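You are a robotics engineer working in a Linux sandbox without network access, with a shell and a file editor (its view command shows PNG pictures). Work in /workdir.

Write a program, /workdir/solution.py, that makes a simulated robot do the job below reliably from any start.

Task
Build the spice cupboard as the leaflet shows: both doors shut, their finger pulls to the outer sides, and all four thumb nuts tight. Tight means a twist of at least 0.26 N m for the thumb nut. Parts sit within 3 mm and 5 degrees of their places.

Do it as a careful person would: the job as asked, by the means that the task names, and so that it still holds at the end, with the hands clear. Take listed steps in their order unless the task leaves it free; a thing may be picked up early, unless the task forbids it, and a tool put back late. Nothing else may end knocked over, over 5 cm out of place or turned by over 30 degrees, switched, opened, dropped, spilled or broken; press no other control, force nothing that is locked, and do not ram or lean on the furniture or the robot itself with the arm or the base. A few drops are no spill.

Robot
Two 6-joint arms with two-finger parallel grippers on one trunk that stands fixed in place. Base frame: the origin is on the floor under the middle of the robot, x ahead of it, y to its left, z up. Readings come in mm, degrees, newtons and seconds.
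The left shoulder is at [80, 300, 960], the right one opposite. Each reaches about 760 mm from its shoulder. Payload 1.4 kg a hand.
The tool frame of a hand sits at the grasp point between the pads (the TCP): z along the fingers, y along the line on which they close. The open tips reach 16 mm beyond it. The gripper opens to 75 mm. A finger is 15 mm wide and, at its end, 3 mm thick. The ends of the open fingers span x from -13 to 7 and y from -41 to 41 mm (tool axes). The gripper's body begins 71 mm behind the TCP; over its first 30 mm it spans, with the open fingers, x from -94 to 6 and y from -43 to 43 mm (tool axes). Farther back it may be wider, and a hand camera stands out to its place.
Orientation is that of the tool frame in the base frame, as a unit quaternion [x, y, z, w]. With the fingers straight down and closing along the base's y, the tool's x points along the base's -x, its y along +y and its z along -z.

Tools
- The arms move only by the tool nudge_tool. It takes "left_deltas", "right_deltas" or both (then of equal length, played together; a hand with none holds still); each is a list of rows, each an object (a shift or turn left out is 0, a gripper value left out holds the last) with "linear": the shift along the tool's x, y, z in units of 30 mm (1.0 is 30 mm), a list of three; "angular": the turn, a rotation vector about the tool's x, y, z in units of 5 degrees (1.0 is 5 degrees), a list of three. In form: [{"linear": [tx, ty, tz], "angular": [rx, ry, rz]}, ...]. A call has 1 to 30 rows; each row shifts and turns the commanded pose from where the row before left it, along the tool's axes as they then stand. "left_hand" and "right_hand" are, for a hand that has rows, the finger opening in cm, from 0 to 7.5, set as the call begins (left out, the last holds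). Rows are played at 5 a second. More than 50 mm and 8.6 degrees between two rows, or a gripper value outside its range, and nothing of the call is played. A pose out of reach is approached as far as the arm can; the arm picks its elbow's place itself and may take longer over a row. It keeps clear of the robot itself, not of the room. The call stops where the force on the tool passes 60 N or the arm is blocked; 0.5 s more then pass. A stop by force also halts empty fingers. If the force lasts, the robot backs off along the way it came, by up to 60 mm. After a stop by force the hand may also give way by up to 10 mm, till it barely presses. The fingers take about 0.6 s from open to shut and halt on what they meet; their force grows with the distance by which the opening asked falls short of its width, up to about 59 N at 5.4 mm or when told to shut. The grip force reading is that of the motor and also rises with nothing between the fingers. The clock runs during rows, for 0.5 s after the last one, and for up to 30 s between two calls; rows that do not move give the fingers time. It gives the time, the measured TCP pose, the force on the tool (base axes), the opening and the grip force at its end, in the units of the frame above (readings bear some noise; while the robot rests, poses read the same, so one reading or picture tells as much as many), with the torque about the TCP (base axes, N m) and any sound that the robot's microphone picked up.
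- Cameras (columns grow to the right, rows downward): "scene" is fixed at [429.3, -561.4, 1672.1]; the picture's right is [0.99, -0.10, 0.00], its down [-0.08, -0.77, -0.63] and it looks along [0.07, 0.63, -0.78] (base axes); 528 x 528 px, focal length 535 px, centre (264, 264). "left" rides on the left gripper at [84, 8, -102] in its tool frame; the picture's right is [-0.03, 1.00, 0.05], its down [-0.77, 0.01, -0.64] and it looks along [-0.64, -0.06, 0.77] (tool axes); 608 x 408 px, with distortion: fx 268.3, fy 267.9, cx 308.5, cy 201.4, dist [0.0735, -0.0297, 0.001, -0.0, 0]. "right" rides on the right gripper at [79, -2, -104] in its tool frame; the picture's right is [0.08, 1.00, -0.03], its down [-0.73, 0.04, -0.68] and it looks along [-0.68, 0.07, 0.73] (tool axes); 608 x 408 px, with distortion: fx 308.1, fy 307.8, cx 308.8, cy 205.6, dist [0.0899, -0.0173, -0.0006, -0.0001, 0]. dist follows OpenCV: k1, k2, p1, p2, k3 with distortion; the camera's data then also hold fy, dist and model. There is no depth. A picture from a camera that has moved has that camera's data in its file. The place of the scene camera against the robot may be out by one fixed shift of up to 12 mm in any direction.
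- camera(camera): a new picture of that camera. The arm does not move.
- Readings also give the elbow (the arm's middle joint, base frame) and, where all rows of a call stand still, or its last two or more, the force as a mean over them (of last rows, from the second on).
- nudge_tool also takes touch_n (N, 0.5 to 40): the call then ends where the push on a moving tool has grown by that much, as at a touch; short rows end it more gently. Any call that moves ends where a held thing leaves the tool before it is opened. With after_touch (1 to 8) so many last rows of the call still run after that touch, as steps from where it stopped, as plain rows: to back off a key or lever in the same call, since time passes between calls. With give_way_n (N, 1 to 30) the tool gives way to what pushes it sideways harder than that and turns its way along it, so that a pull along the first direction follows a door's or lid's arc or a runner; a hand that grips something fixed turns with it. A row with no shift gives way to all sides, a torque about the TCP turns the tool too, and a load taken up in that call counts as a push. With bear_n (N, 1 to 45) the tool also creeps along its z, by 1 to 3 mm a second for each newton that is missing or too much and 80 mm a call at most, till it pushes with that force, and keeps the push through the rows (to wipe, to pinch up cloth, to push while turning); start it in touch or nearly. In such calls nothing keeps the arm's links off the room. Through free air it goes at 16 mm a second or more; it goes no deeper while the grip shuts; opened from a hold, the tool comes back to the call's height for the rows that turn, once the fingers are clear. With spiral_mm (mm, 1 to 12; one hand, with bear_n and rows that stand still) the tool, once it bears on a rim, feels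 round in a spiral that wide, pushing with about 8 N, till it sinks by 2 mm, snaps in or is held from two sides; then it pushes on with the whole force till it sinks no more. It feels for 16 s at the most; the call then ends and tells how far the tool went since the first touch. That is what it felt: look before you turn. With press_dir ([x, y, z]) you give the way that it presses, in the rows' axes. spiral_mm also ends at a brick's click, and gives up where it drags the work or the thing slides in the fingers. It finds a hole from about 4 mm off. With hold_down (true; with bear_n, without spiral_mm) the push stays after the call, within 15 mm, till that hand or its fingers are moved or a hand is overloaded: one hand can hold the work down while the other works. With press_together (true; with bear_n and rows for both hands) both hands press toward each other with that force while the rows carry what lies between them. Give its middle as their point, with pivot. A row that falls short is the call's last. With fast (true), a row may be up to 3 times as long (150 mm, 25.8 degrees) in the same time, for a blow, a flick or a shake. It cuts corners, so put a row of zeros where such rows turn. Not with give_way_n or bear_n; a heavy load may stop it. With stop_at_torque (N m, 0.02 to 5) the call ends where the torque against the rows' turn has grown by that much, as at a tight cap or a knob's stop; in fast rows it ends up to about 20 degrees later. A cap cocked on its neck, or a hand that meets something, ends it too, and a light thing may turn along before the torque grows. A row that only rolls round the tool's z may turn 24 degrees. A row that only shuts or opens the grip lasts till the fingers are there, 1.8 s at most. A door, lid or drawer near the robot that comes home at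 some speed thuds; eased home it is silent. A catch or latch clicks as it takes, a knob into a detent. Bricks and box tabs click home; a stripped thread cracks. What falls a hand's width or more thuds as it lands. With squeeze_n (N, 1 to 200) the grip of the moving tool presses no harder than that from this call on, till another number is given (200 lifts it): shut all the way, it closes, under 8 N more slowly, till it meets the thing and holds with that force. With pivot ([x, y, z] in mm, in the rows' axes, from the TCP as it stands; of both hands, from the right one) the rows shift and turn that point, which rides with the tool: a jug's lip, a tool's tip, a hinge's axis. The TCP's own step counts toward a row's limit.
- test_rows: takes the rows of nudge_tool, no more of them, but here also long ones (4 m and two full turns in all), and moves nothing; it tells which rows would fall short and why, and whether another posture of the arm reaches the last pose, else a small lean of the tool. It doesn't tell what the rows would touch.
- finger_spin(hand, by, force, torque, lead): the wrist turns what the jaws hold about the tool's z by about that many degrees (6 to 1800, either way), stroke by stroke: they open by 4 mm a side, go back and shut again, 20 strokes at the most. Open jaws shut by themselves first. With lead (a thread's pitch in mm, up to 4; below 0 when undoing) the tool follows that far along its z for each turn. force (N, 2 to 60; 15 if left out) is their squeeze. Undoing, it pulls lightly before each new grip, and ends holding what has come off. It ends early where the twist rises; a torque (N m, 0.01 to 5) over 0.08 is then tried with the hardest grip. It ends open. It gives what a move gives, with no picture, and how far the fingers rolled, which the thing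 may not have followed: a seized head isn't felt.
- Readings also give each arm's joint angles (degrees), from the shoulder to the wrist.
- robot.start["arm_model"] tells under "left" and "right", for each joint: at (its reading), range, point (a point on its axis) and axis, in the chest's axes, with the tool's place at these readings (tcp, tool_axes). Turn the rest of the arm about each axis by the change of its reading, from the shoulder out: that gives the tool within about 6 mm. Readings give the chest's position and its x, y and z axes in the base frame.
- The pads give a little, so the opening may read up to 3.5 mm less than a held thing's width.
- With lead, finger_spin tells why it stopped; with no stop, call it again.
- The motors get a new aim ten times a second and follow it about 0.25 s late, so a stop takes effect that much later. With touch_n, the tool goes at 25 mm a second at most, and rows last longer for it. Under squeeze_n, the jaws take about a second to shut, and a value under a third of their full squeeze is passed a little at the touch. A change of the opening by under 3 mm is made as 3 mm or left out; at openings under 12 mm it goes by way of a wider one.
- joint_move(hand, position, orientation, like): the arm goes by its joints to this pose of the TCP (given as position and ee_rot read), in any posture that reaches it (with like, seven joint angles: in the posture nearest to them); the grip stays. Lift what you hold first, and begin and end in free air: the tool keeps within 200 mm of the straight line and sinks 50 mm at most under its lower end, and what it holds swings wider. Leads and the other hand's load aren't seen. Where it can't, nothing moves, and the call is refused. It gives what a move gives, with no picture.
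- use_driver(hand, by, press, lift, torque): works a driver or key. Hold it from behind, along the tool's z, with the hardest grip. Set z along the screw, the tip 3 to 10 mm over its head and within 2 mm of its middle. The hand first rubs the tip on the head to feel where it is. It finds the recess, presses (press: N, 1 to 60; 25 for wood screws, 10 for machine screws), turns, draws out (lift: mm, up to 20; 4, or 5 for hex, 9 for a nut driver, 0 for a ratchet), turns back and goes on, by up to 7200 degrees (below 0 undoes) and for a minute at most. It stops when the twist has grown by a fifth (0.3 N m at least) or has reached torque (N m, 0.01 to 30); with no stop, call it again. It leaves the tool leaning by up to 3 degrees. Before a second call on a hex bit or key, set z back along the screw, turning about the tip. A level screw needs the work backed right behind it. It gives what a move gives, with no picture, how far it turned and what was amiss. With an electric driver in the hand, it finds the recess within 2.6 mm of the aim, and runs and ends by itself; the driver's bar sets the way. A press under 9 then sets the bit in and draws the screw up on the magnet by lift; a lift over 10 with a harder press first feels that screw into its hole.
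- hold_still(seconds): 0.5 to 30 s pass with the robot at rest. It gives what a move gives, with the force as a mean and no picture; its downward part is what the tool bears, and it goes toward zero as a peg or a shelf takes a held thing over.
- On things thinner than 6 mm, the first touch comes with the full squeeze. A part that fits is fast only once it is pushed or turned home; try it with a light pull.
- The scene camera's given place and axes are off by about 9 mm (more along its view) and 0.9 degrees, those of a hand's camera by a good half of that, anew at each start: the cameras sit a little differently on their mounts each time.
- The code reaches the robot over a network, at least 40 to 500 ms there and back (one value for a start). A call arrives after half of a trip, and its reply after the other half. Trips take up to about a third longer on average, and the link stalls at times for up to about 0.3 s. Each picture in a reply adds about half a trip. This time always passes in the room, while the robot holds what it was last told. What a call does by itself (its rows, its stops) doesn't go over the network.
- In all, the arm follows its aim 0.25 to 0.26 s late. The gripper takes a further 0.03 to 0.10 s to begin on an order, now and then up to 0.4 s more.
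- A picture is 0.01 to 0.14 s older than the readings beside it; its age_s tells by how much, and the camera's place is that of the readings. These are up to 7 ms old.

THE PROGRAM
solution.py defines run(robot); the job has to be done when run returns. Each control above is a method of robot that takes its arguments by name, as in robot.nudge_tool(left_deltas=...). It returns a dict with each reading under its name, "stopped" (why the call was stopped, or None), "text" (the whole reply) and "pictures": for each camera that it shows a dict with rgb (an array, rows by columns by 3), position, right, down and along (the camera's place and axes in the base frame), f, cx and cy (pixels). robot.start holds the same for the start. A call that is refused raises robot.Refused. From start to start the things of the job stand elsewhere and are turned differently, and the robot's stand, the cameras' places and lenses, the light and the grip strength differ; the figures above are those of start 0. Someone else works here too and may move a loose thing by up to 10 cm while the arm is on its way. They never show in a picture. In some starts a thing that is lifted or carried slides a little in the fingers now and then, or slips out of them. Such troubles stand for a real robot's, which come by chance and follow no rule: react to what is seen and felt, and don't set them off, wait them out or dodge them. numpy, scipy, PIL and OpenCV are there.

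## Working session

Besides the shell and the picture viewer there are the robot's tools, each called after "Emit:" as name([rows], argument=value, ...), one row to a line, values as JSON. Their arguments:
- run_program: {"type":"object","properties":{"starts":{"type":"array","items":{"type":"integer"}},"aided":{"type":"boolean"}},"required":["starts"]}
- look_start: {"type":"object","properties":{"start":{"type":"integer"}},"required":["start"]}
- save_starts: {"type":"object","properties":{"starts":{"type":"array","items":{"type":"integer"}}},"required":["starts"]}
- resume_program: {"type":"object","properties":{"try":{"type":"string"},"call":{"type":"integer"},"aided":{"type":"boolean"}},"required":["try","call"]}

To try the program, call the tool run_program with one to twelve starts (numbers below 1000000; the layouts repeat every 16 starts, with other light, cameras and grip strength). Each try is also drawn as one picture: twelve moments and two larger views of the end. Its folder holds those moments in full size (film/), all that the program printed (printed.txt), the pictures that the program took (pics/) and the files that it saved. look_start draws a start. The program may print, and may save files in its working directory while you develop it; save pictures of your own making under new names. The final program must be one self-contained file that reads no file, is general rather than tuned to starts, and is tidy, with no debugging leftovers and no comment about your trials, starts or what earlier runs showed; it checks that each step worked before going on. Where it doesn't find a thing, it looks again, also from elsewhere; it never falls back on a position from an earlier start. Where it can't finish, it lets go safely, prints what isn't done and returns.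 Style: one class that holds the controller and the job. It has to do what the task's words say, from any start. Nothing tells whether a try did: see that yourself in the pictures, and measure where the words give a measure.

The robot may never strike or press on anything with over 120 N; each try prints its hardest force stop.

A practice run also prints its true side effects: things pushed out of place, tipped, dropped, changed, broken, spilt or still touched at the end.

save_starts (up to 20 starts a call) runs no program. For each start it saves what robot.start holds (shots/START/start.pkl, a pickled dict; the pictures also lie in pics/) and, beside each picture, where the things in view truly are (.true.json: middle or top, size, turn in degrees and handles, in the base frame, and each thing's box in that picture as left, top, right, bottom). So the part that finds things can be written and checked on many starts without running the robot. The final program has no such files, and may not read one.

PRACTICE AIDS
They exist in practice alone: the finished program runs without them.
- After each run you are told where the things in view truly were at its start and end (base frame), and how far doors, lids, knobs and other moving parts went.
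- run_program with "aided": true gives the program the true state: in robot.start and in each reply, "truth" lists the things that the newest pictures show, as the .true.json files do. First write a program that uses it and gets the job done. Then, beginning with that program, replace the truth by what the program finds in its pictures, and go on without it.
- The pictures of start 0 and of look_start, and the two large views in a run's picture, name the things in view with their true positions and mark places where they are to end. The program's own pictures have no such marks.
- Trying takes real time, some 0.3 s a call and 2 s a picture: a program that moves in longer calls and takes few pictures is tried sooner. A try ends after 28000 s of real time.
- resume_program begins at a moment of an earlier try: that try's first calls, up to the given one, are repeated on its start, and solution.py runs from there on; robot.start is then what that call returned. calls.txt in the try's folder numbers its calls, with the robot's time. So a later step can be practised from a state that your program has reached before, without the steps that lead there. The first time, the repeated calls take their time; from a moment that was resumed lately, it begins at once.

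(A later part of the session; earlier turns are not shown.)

View /workdir/v/a.png

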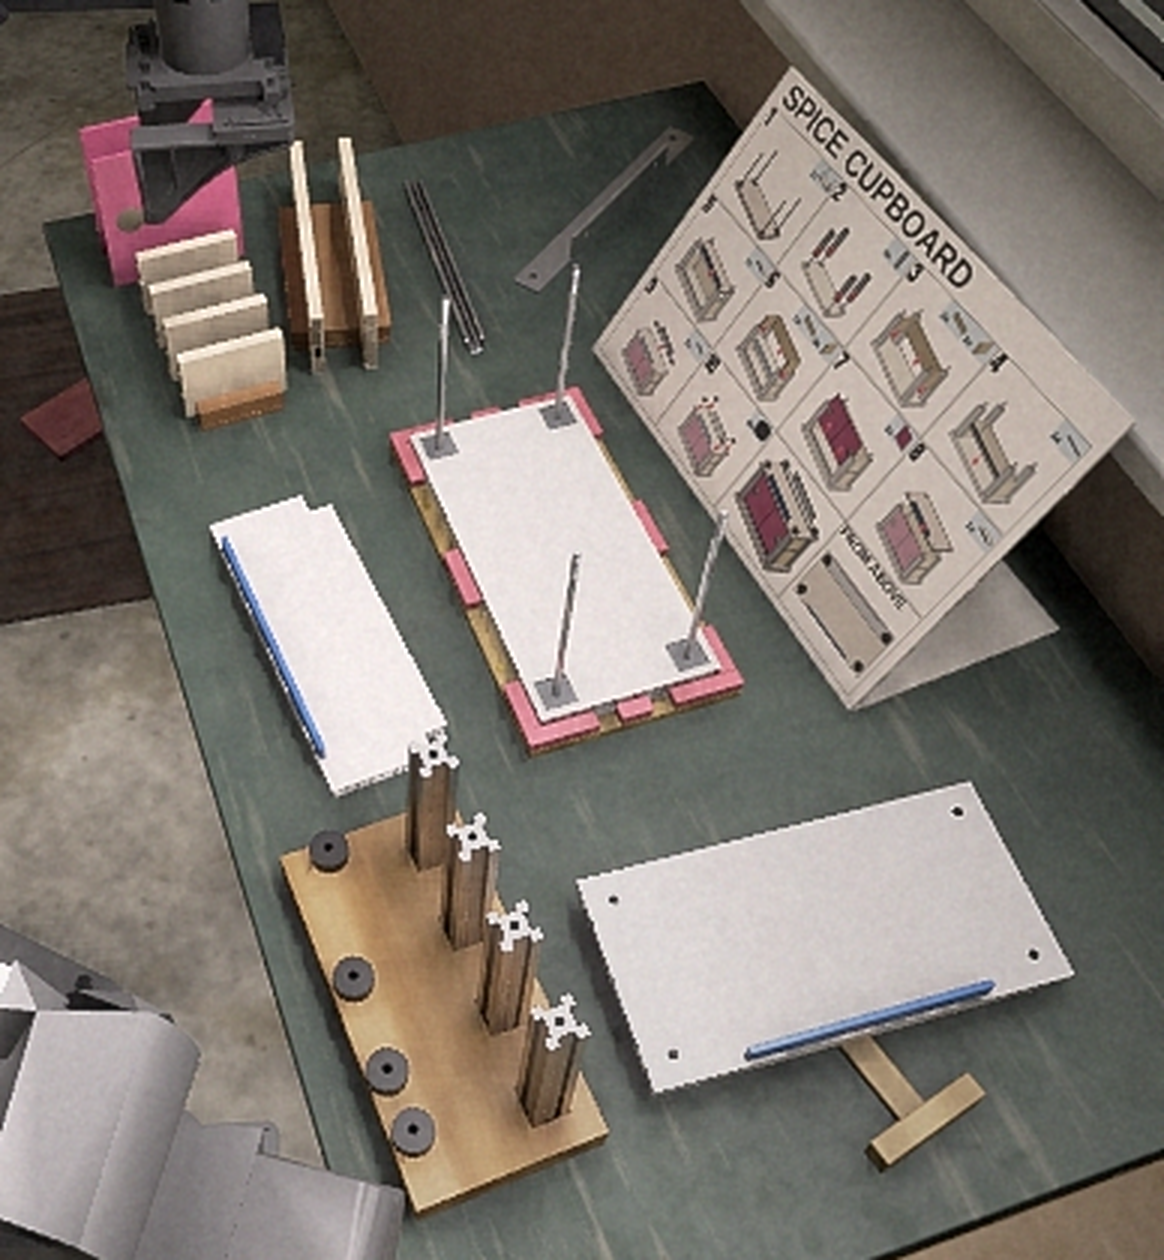

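View /workdir/v/b.png

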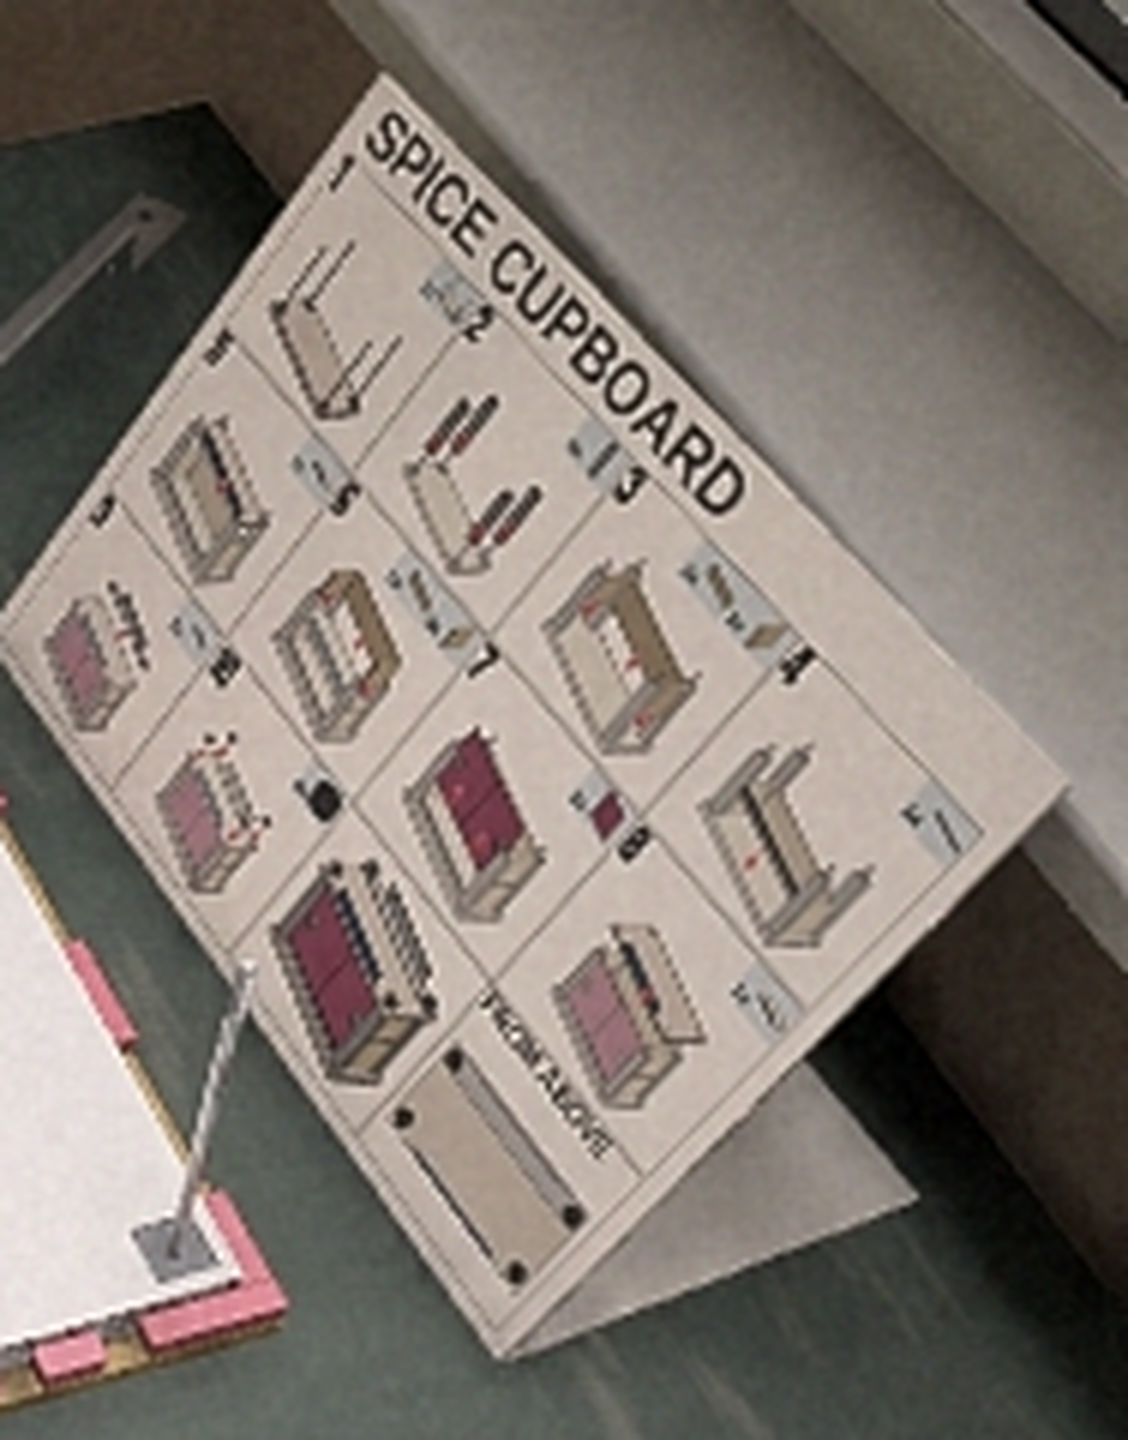

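View /workdir/v/m0.png

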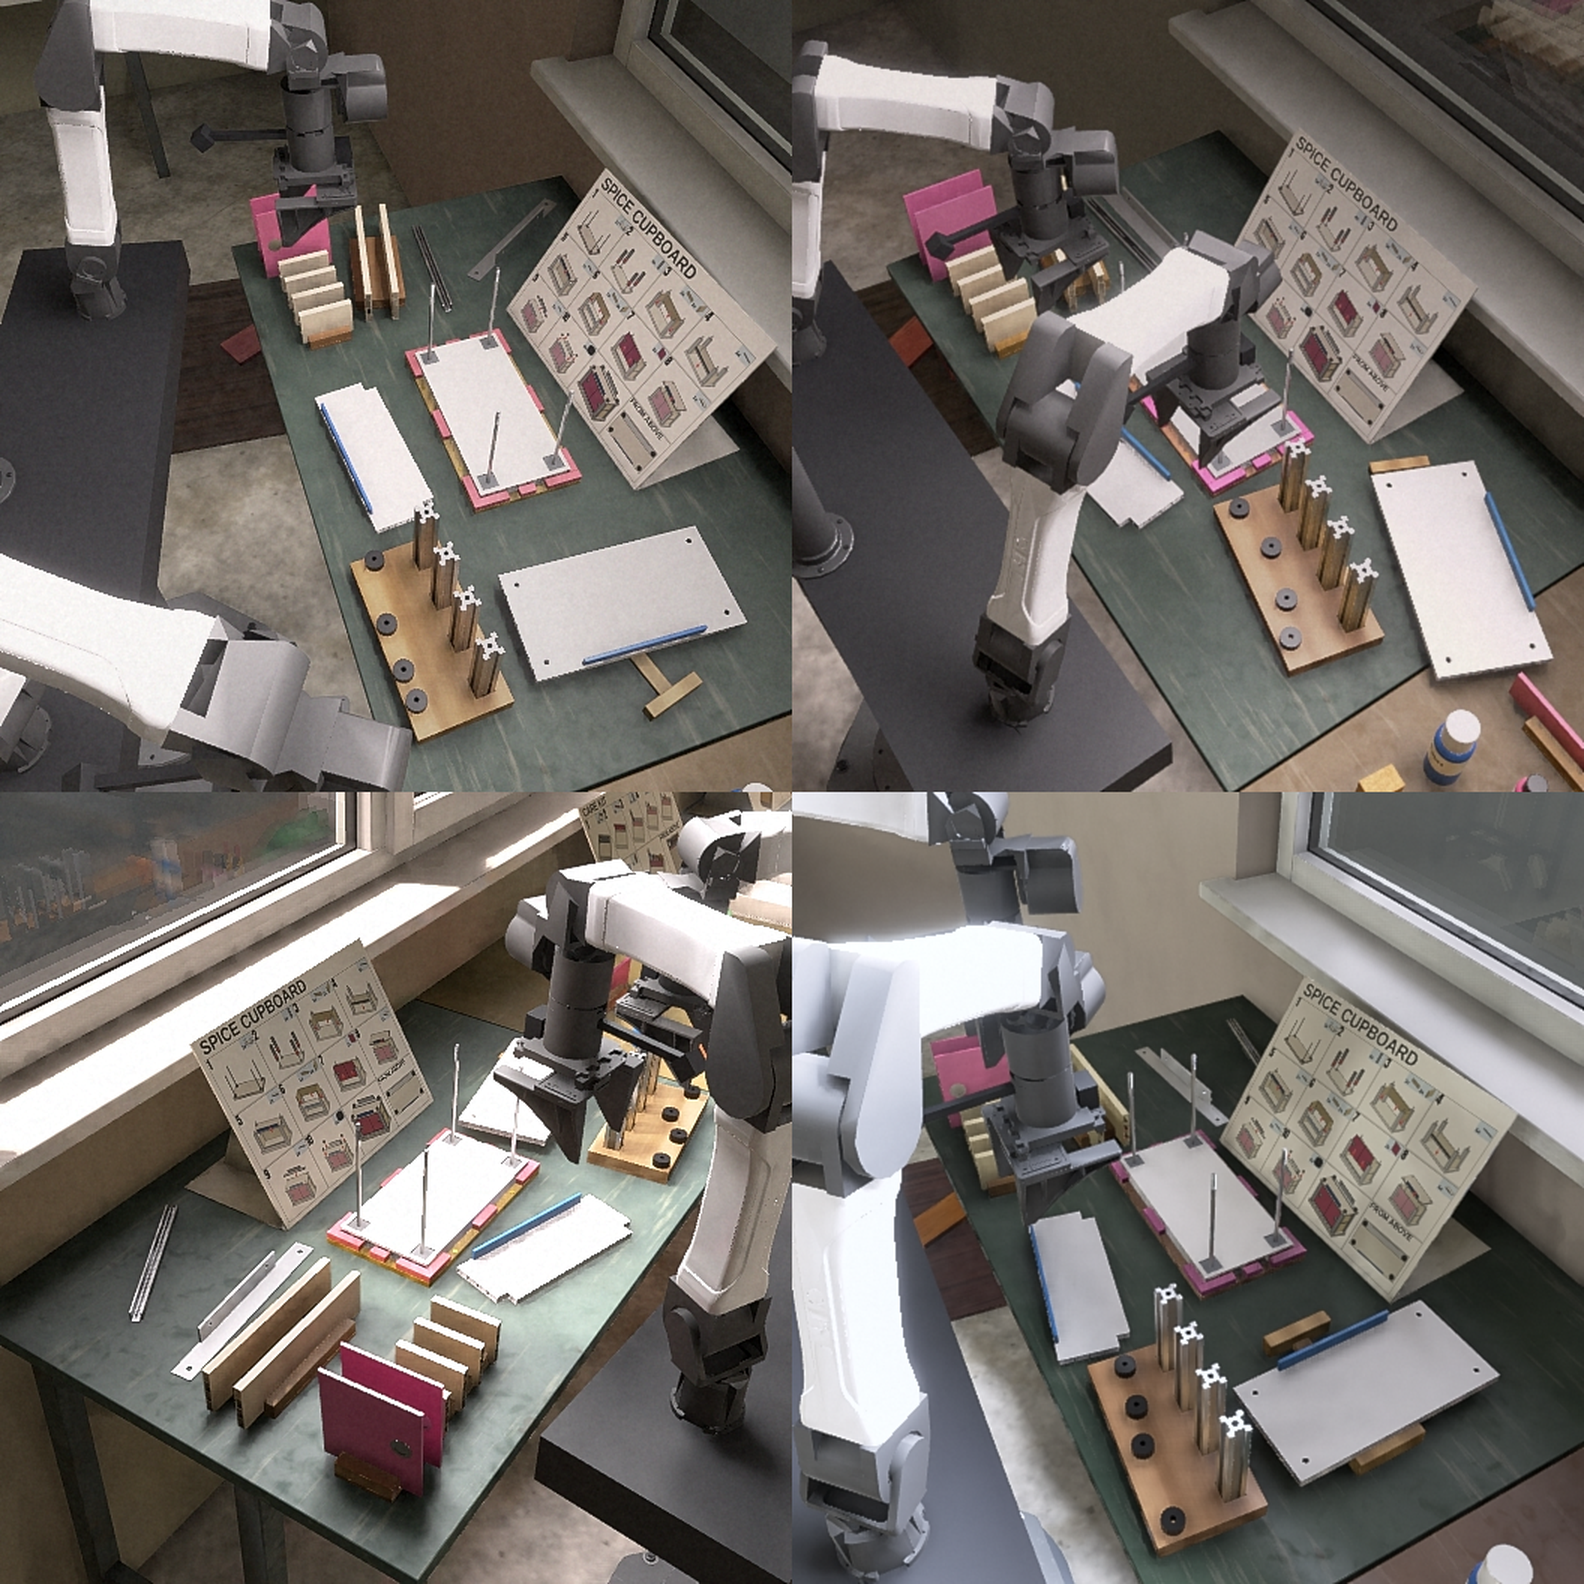

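View /workdir/v/m1.png

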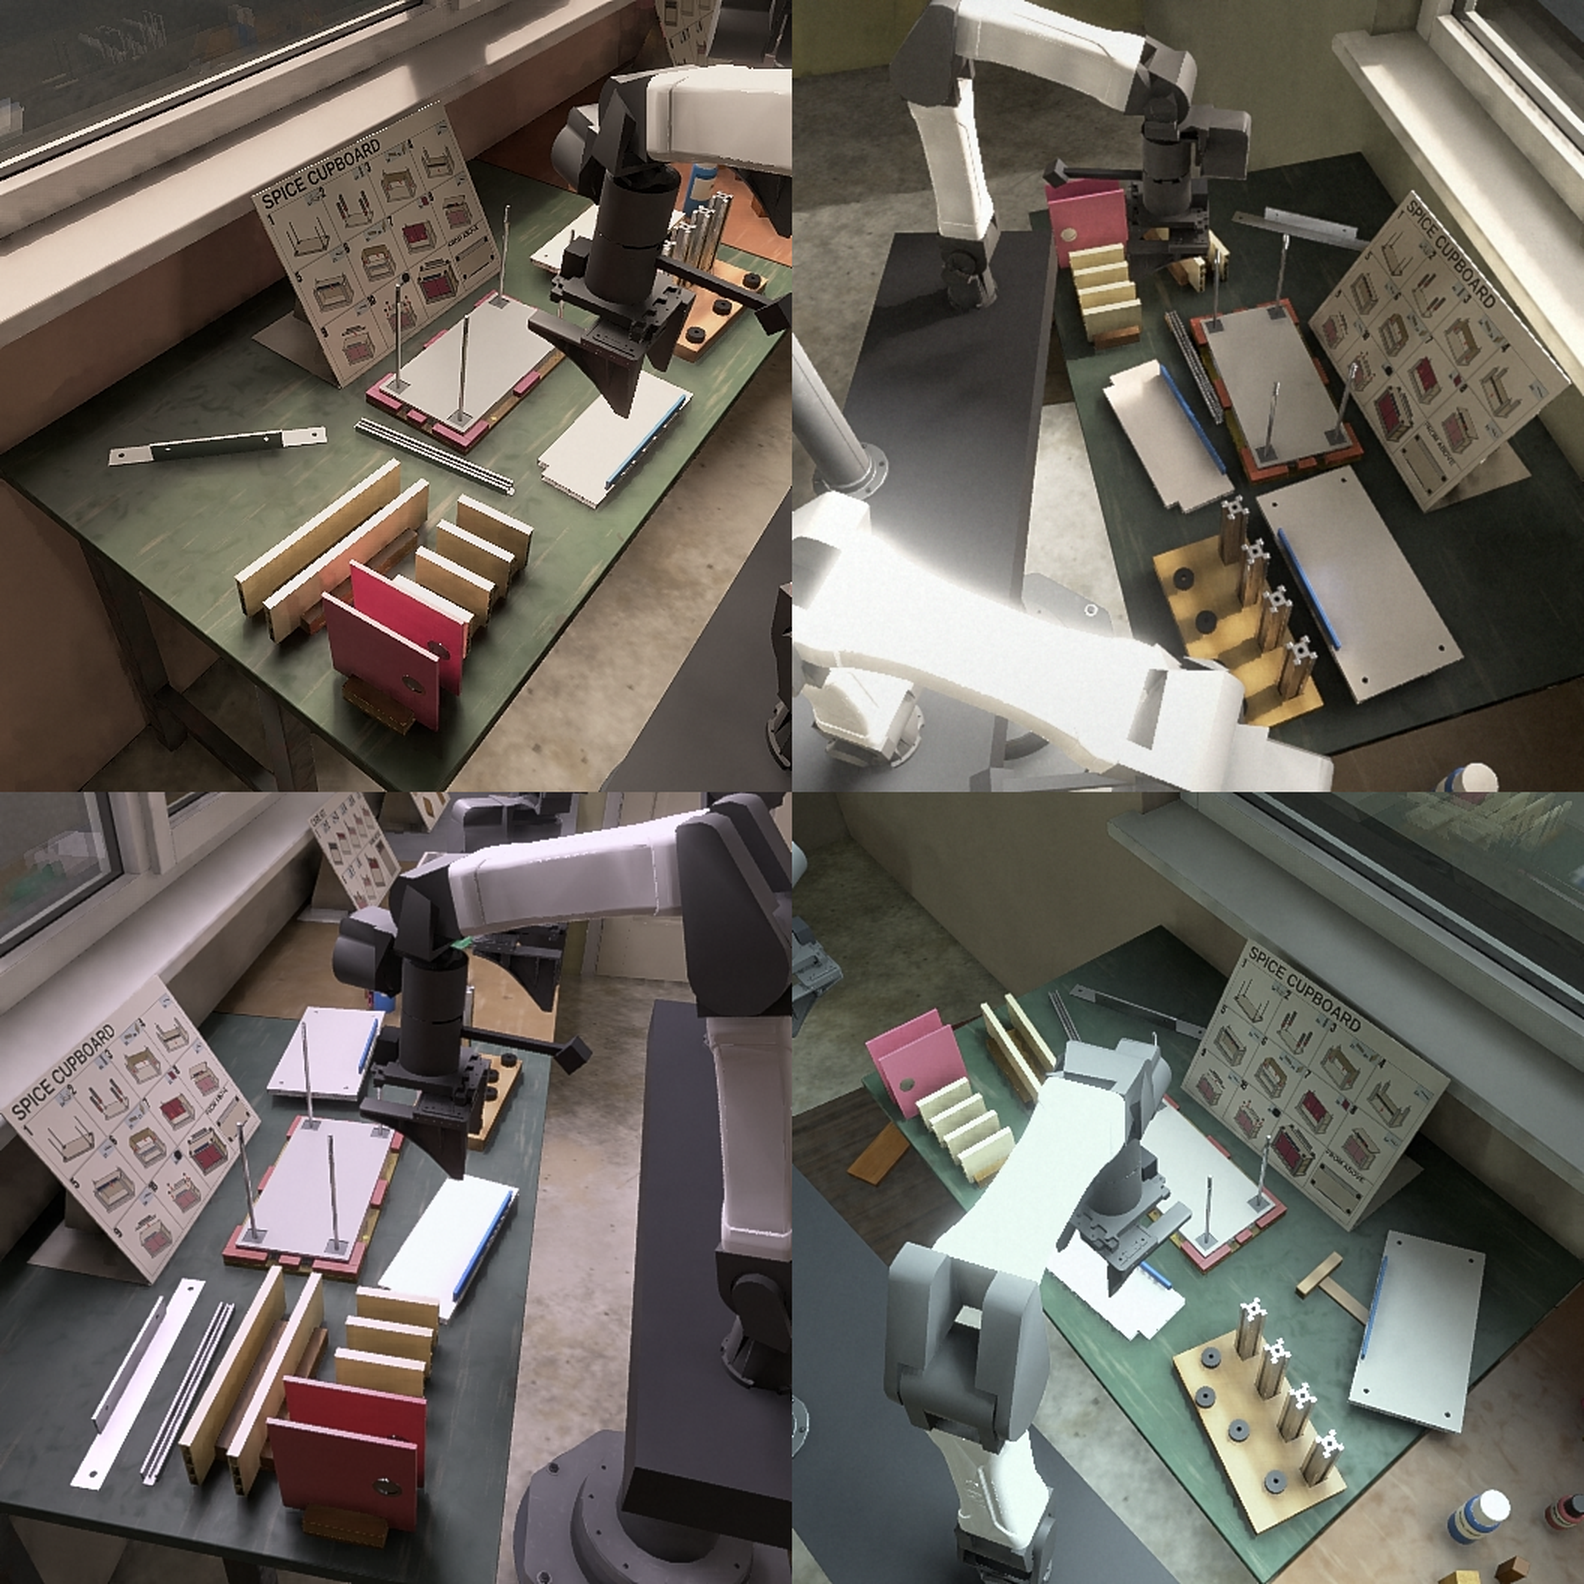

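View /workdir/v/m2.png

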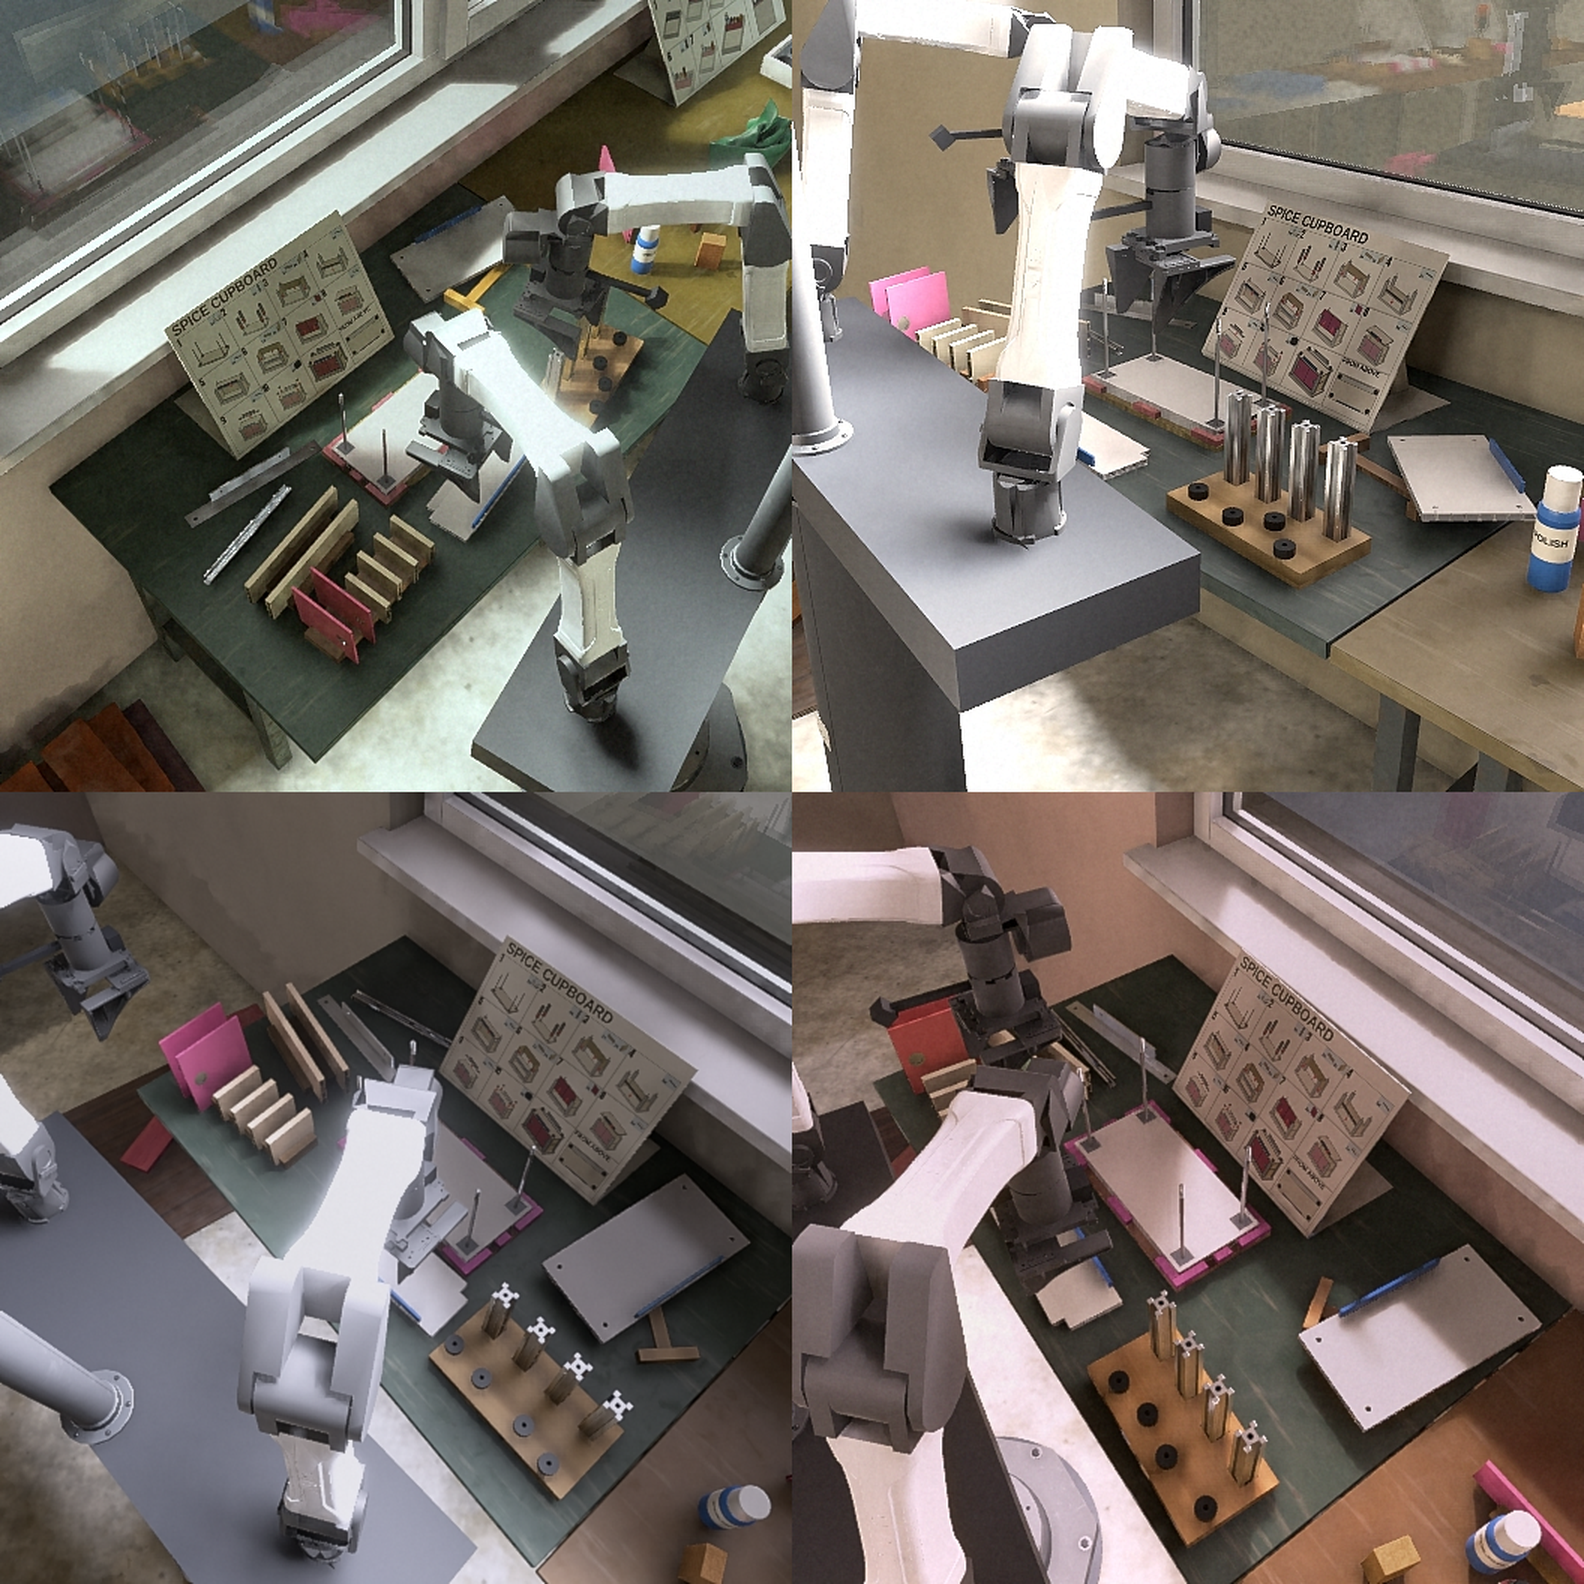

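View /workdir/v/m3.png

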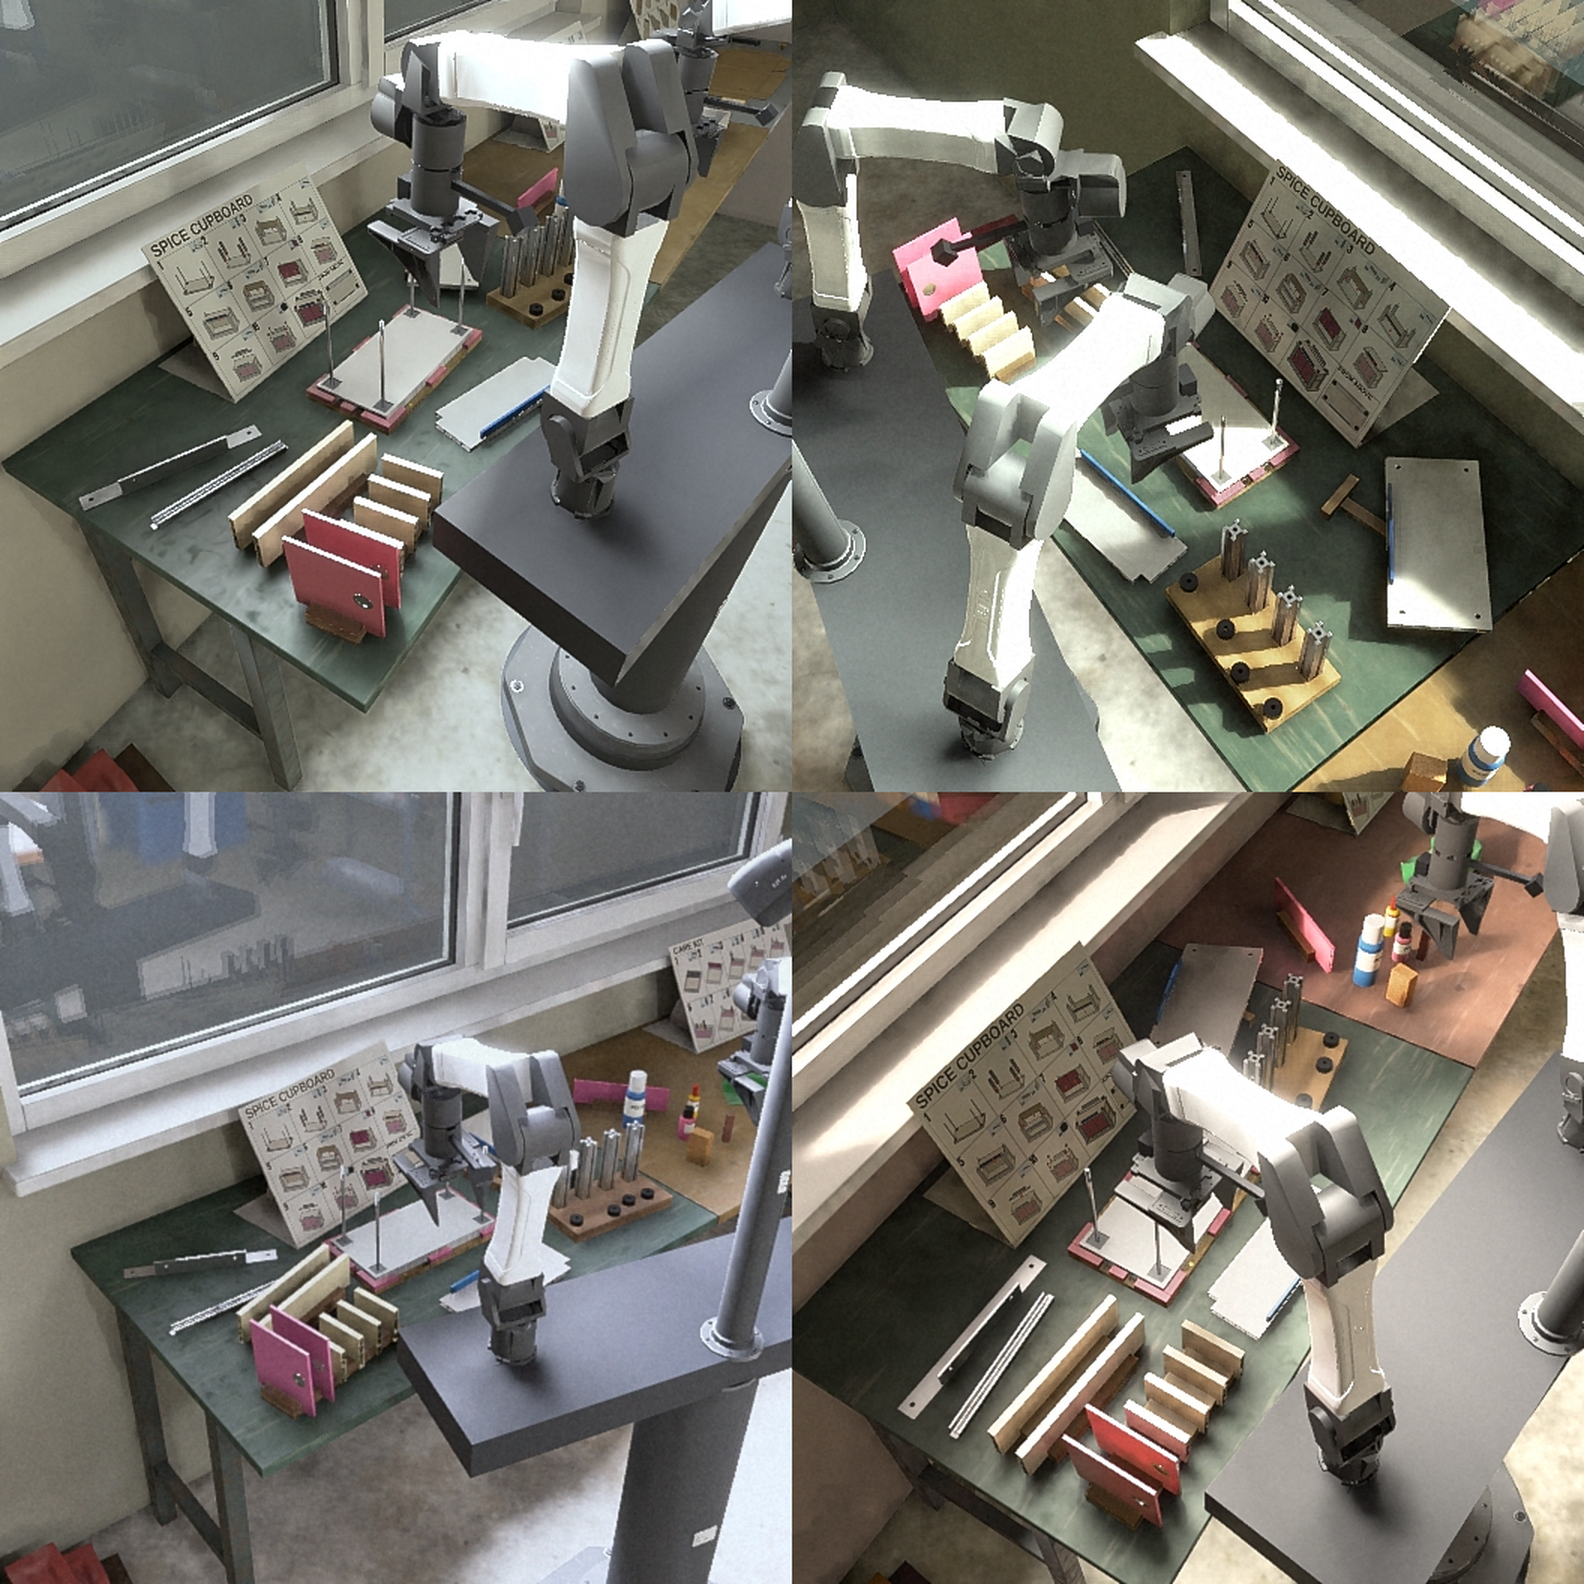

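```bash
cd /workdir; python3 -c "
import json,pickle
for s in range(16):
    T={}
    for c in ['scene','left','right']:
        for t in json.load(open(f'shots/{s}/pics/000_{c}.true.json'))['things']:
            T[(t['name'],tuple(t.get('centre',[0])))]=t
    d=pickle.load(open(f'shots/{s}/start.pkl','rb'))
    print('---',s,d['left_position'],d['right_position'],d['pictures']['scene']['position'],d['pictures']['scene']['f'],d['pictures']['left']['f'],d['pictures']['right']['f'])
    last=None
    for k in sorted(T):
        t=T[k]
        if s<1 or (t['name']!=last and t['name'] not in ('short plank',)):
            print('  ',t['name'][:14],[int(v) for v in t['centre']],[int(v) for v in t['size']] if s<4 else '',int(t['yaw']),t['tilt'], {a:b for a,b in t.items() if a not in ('name','centre','size','yaw','tilt','box','foot_top_z')} or '',end=';')
        last=t['name']
    print()
"
```

```text
--- 0 [338.2, 304.0, 988.6] [296.5, -402.4, 957.6] [ 429.3 -561.4 1672.1] 534.6 268.3 308.1
   cabinet top [717, -167, 759] [268, 132, 32] 10 3 ;   corner post [485, -92, 806] [23, 23, 134] 106 0 ;   corner post [501, -146, 806] [23, 23, 134] 107 0 ;   corner post [517, -200, 806] [23, 23, 134] 106 0 ;   corner post [532, -254, 806] [23, 23, 134] 106 0 ;   double track [559, 469, 739] [218, 16, 12] -82 0 ;   hanging rail [714, 530, 747] [260, 26, 27] -132 0 ;   long plank [442, 456, 769] [218, 10, 60] 91 0 ;   long plank [485, 457, 769] [218, 10, 60] 91 0 ;   notched shelf [433, 91, 746] [243, 90, 25] -72 0 ;   short plank [344, 441, 769] [83, 10, 60] -165 0 ;   short plank [355, 402, 769] [83, 10, 60] -165 0 ;   short plank [366, 363, 769] [83, 10, 60] -165 0 ;   short plank [376, 323, 769] [83, 10, 60] -165 0 ;   sliding door [322, 523, 802] [114, 4, 126] 15 3 ;   sliding door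 [333, 484, 802] [114, 4, 126] 15 3 ;
--- 1 [314.4, 109.7, 985.3] [355.3, -173.0, 953.8] [ -54.1 -776.6 1970.7] 720.1 298.1 288.9
   cabinet top [611, -419, 755] [290, 143, 35] 64 0 ;   corner post [451, -401, 803] [25, 25, 145] 76 0 ;   double track [600, 339, 731] [237, 17, 13] -90 0 ;   hanging rail [641, 341, 739] [282, 28, 29] -91 0 ;   long plank [482, 362, 763] [237, 11, 65] 74 0 ;   notched shelf [334, 3, 738] [263, 97, 27] 95 0 ;   sliding door [362, 431, 799] [124, 4, 137] -5 3 ;
--- 2 [270.1, 196.8, 1027.4] [267.9, -47.7, 1007.4] [-135.1 1043.9 1641.1] 725.3 317.7 335.2
   cabinet top [594, -208, 767] [269, 133, 32] -74 0 ;   corner post [416, -161, 812] [23, 23, 134] 102 0 ;   double track [738, 419, 745] [219, 16, 12] -53 0 ;   hanging rail [590, 403, 753] [261, 26, 27] -79 0 ;   long plank [470, 433, 775] [219, 10, 60] 97 0 ;   notched shelf [367, 77, 752] [244, 90, 25] 78 0 ;   sliding door [312, 500, 809] [115, 4, 127] 10 3 ;
--- 3 [292.6, 158.9, 1001.7] [265.1, -57.4, 950.2] [ 137.7 -704.5 1502.7] 553.5 299.3 303.3
   cabinet top [550, -295, 750] [260, 128, 31] -178 3 ;   corner post [360, -334, 793] [23, 23, 130] 86 0 ;   double track [783, 367, 728] [212, 16, 11] 80 0 ;   hanging rail [632, 333, 736] [253, 25, 26] -84 0 ;   long plank [446, 324, 757] [212, 9, 58] 91 0 ;   notched shelf [327, 3, 735] [236, 87, 25] -100 0 ;   sliding door [322, 380, 789] [111, 4, 123] -5 3 ;
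--- 4 [305.8, 126.6, 952.4] [282.4, -178.3, 1000.8] [  92.7  705.6 1460.7] 568.8 293.2 332.6
   cabinet top [577, -396, 755]  -89 0 ;   corner post [432, -417, 796]  87 0 ;   double track [522, 139, 731]  -173 0 ;   hanging rail [732, 282, 738]  47 0 ;   long plank [481, 326, 760]  85 0 ;   notched shelf [372, -32, 737]  -91 0 ;   sliding door [370, 414, 793]  5 3 ;
--- 5 [297.1, 260.9, 968.4] [302.1, -388.9, 965.2] [ 342.7 -501.  1689.4] 532.3 288.8 307.4
   cabinet top [564, -101, 770]  -70 0 ;   corner post [414, -70, 815]  -70 0 ;   double track [375, 255, 746]  -71 0 ;   hanging rail [583, 545, 754]  -21 0 ;   long plank [340, 505, 777]  118 0 ;   notched shelf [330, 126, 753]  115 0 ;   sliding door [205, 525, 811]  13 3 ;
--- 6 [353.0, 175.5, 954.7] [308.4, -125.2, 998.8] [ 251.8  833.5 1428.3] 545.9 271.4 264.1
   cabinet top [674, -325, 757]  -83 0 ;   corner post [453, -356, 804]  -92 0 ;   double track [596, 362, 732]  -85 0 ;   hanging rail [653, 358, 740]  -85 0 ;   long plank [497, 351, 764]  91 0 ;   notched shelf [382, 71, 739]  -99 0 ;   sliding door [392, 466, 800]  3 3 ;
--- 7 [270.6, 456.8, 956.5] [293.9, -158.7, 1007.5] [  74.2 -506.8 1757.1] 532.4 305.9 305.1
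   cabinet top [624, -429, 758]  -155 6 ;   corner post [371, -449, 804]  69 0 ;   double track [663, 329, 735]  -113 0 ;   hanging rail [785, 287, 743]  109 0 ;   long plank [539, 324, 766]  75 0 ;   notched shelf [381, -50, 742]  93 0 ;   sliding door [408, 368, 801]  -7 3 ;
--- 8 [300.2, 148.3, 1018.9] [306.8, -129.5, 1008.9] [ -14.2  855.9 2260.8] 725.3 259.5 281.6
   cabinet top [662, -408, 751]  63 6 ;   corner post [362, -187, 797]  91 0 ;   double track [647, 297, 732]  -92 0 ;   hanging rail [697, 215, 739]  -111 0 ;   long plank [523, 290, 761]  86 0 ;   notched shelf [385, 7, 738]  -93 0 ;   sliding door [430, 343, 793]  -7 3 ;
--- 9 [295.2, 157.7, 1003.1] [315.5, -107.6, 964.2] [ -333.3 -1101.8  1389.4] 725.3 312.7 322.0
   cabinet top [618, -348, 764]  52 7 ;   corner post [390, -202, 808]  94 0 ;   double track [518, 365, 743]  -89 0 ;   hanging rail [634, 406, 750]  -62 0 ;   long plank [386, 347, 772]  115 0 ;   notched shelf [312, 41, 749]  -86 0 ;   sliding door [252, 468, 804]  14 3 ;
--- 10 [270.5, 451.6, 965.6] [302.1, -139.9, 965.6] [  88.1 -394.5 1693.7] 453.9 329.7 281.9
   cabinet top [653, -360, 765]  -14 3 ;   corner post [387, -452, 815]  86 0 ;   double track [754, 257, 743]  -82 0 ;   hanging rail [664, 274, 751]  -101 0 ;   long plank [549, 328, 776]  73 0 ;   notched shelf [385, -80, 750]  -91 0 ;   sliding door [411, 363, 812]  1 3 ;
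--- 11 [324.1, 275.4, 985.7] [270.4, -9.9, 953.0] [ 222.6 -472.5 1653.5] 493.1 290.8 283.7
   cabinet top [707, -226, 756]  -179 0 ;   corner post [395, -86, 804]  93 0 ;   double track [532, 524, 731]  -83 0 ;   hanging rail [606, 507, 739]  -74 0 ;   long plank [424, 498, 764]  104 0 ;   notched shelf [323, 142, 738]  93 0 ;   sliding door [297, 598, 800]  2 3 ;
--- 12 [305.3, 249.7, 1008.2] [305.8, -379.7, 953.4] [-163.8  823.1 1463.4] 466.8 332.5 313.1
   cabinet top [663, -147, 760]  -51 0 ;   corner post [470, -281, 803]  87 0 ;   double track [470, 527, 736]  -91 0 ;   hanging rail [549, 555, 744]  79 0 ;   long plank [332, 463, 766]  97 0 ;   notched shelf [308, 112, 743]  -93 0 ;   sliding door [196, 554, 800]  20 3 ;
--- 13 [300.3, 145.6, 1021.7] [321.7, -85.3, 959.7] [  74.7 -755.5 2042.6] 696.0 297.8 333.4
   cabinet top [690, -284, 762]  -122 5 ;   corner post [419, -202, 804]  7 0 ;   double track [520, 395, 738]  -86 0 ;   hanging rail [668, 434, 746]  68 0 ;   long plank [393, 342, 768]  110 0 ;   notched shelf [304, -39, 745]  109 0 ;   sliding door [231, 469, 800]  14 3 ;
--- 14 [264.1, 291.1, 965.3] [315.7, -349.7, 960.2] [-921.5  913.5 1905.1] 725.3 300.1 312.6
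   cabinet top [679, -56, 764]  -164 3 ;   corner post [467, -25, 810]  98 0 ;   double track [445, 610, 743]  -77 0 ;   hanging rail [578, 625, 750]  79 0 ;   long plank [369, 504, 773]  121 0 ;   notched shelf [315, 158, 749]  109 0 ;   sliding door [204, 597, 806]  27 3 ;
--- 15 [342.7, 194.4, 949.7] [361.0, -472.0, 948.4] [ -54.2  740.5 1948.4] 651.1 292.6 287.4
   cabinet top [722, -285, 749]  115 7 ;   corner post [503, -121, 800]  106 0 ;   double track [512, 427, 727]  -79 0 ;   hanging rail [575, 420, 735]  96 0 ;   long plank [383, 401, 760]  92 0 ;   notched shelf [318, 56, 734]  -87 0 ;   sliding door [265, 475, 796]  7 3 ;
```

```bash
cd /workdir; ls
```

```text
pics
shots
start0
v
```

Emit:
look_start(start=6)

```text
time_s: 0.0
left_position: [353.0, 175.5, 954.7]
left_ee_rot: [0.0, 1.0, 0.0, -0.004]
left_ft_force: [-0.1, 0.9, 0.6]
left_ft_torque: [0.02, -0.05, 0.01]
left_opening: 75.1
left_finger_force: 0.1
left_joint angles: [20.2, 19.7, 0.0, 87.2, 73.4, 89.8, 20.2]
left_elbow: [162.3, 262.1, 1209.1]
right_position: [308.4, -125.2, 998.8]
right_ee_rot: [-0.002, 1.0, 0.0, -0.003]
right_ft_force: [-0.3, 0.5, 0.8]
right_ft_torque: [0.01, -0.01, 0.0]
right_opening: 75.1
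right_finger_force: 0.0
right_joint angles: [30.8, 15.6, 0.0, 82.6, 82.1, 89.8, 30.6]
right_elbow: [138.0, -253.0, 1214.0]
chest position: [-0.1, 0.1, 960.1]
chest axes: [[1.0, 0.0, 0.0], [0.0, 1.0, 0.0], [0.0, 0.0, 1.0]]
pictures: runs/002_start6/pics/000_scene.png, runs/002_start6/pics/000_right.png, runs/002_start6/pics/000_left.png
```

View /workdir/runs/002_start6/pics/000_scene.png

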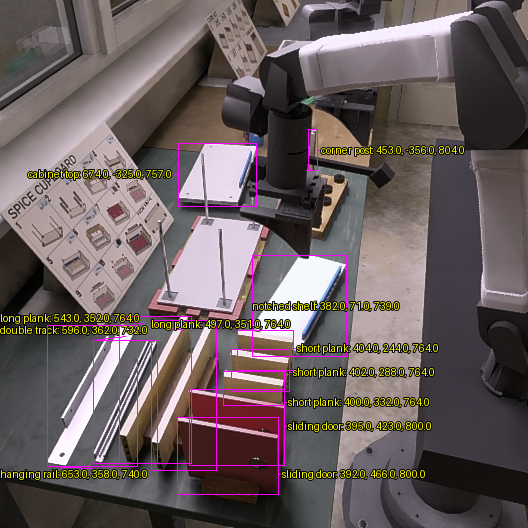

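```bash
cd /workdir; ls runs runs/*; python3 -c "
from PIL import Image
W=Image.new('RGB',(608*2,408*2))
for i,(s,c) in enumerate([(6,'left'),(6,'right'),(3,'right'),(4,'left')]):
    W.paste(Image.open(f'shots/{s}/pics/000_{c}.png').rotate(180),((i%2)*608,(i//2)*408))
W.resize((1824,1224),Image.LANCZOS).save('v/a.png')
"
```

```text
runs:
002_start6

runs/002_start6:
pics
```

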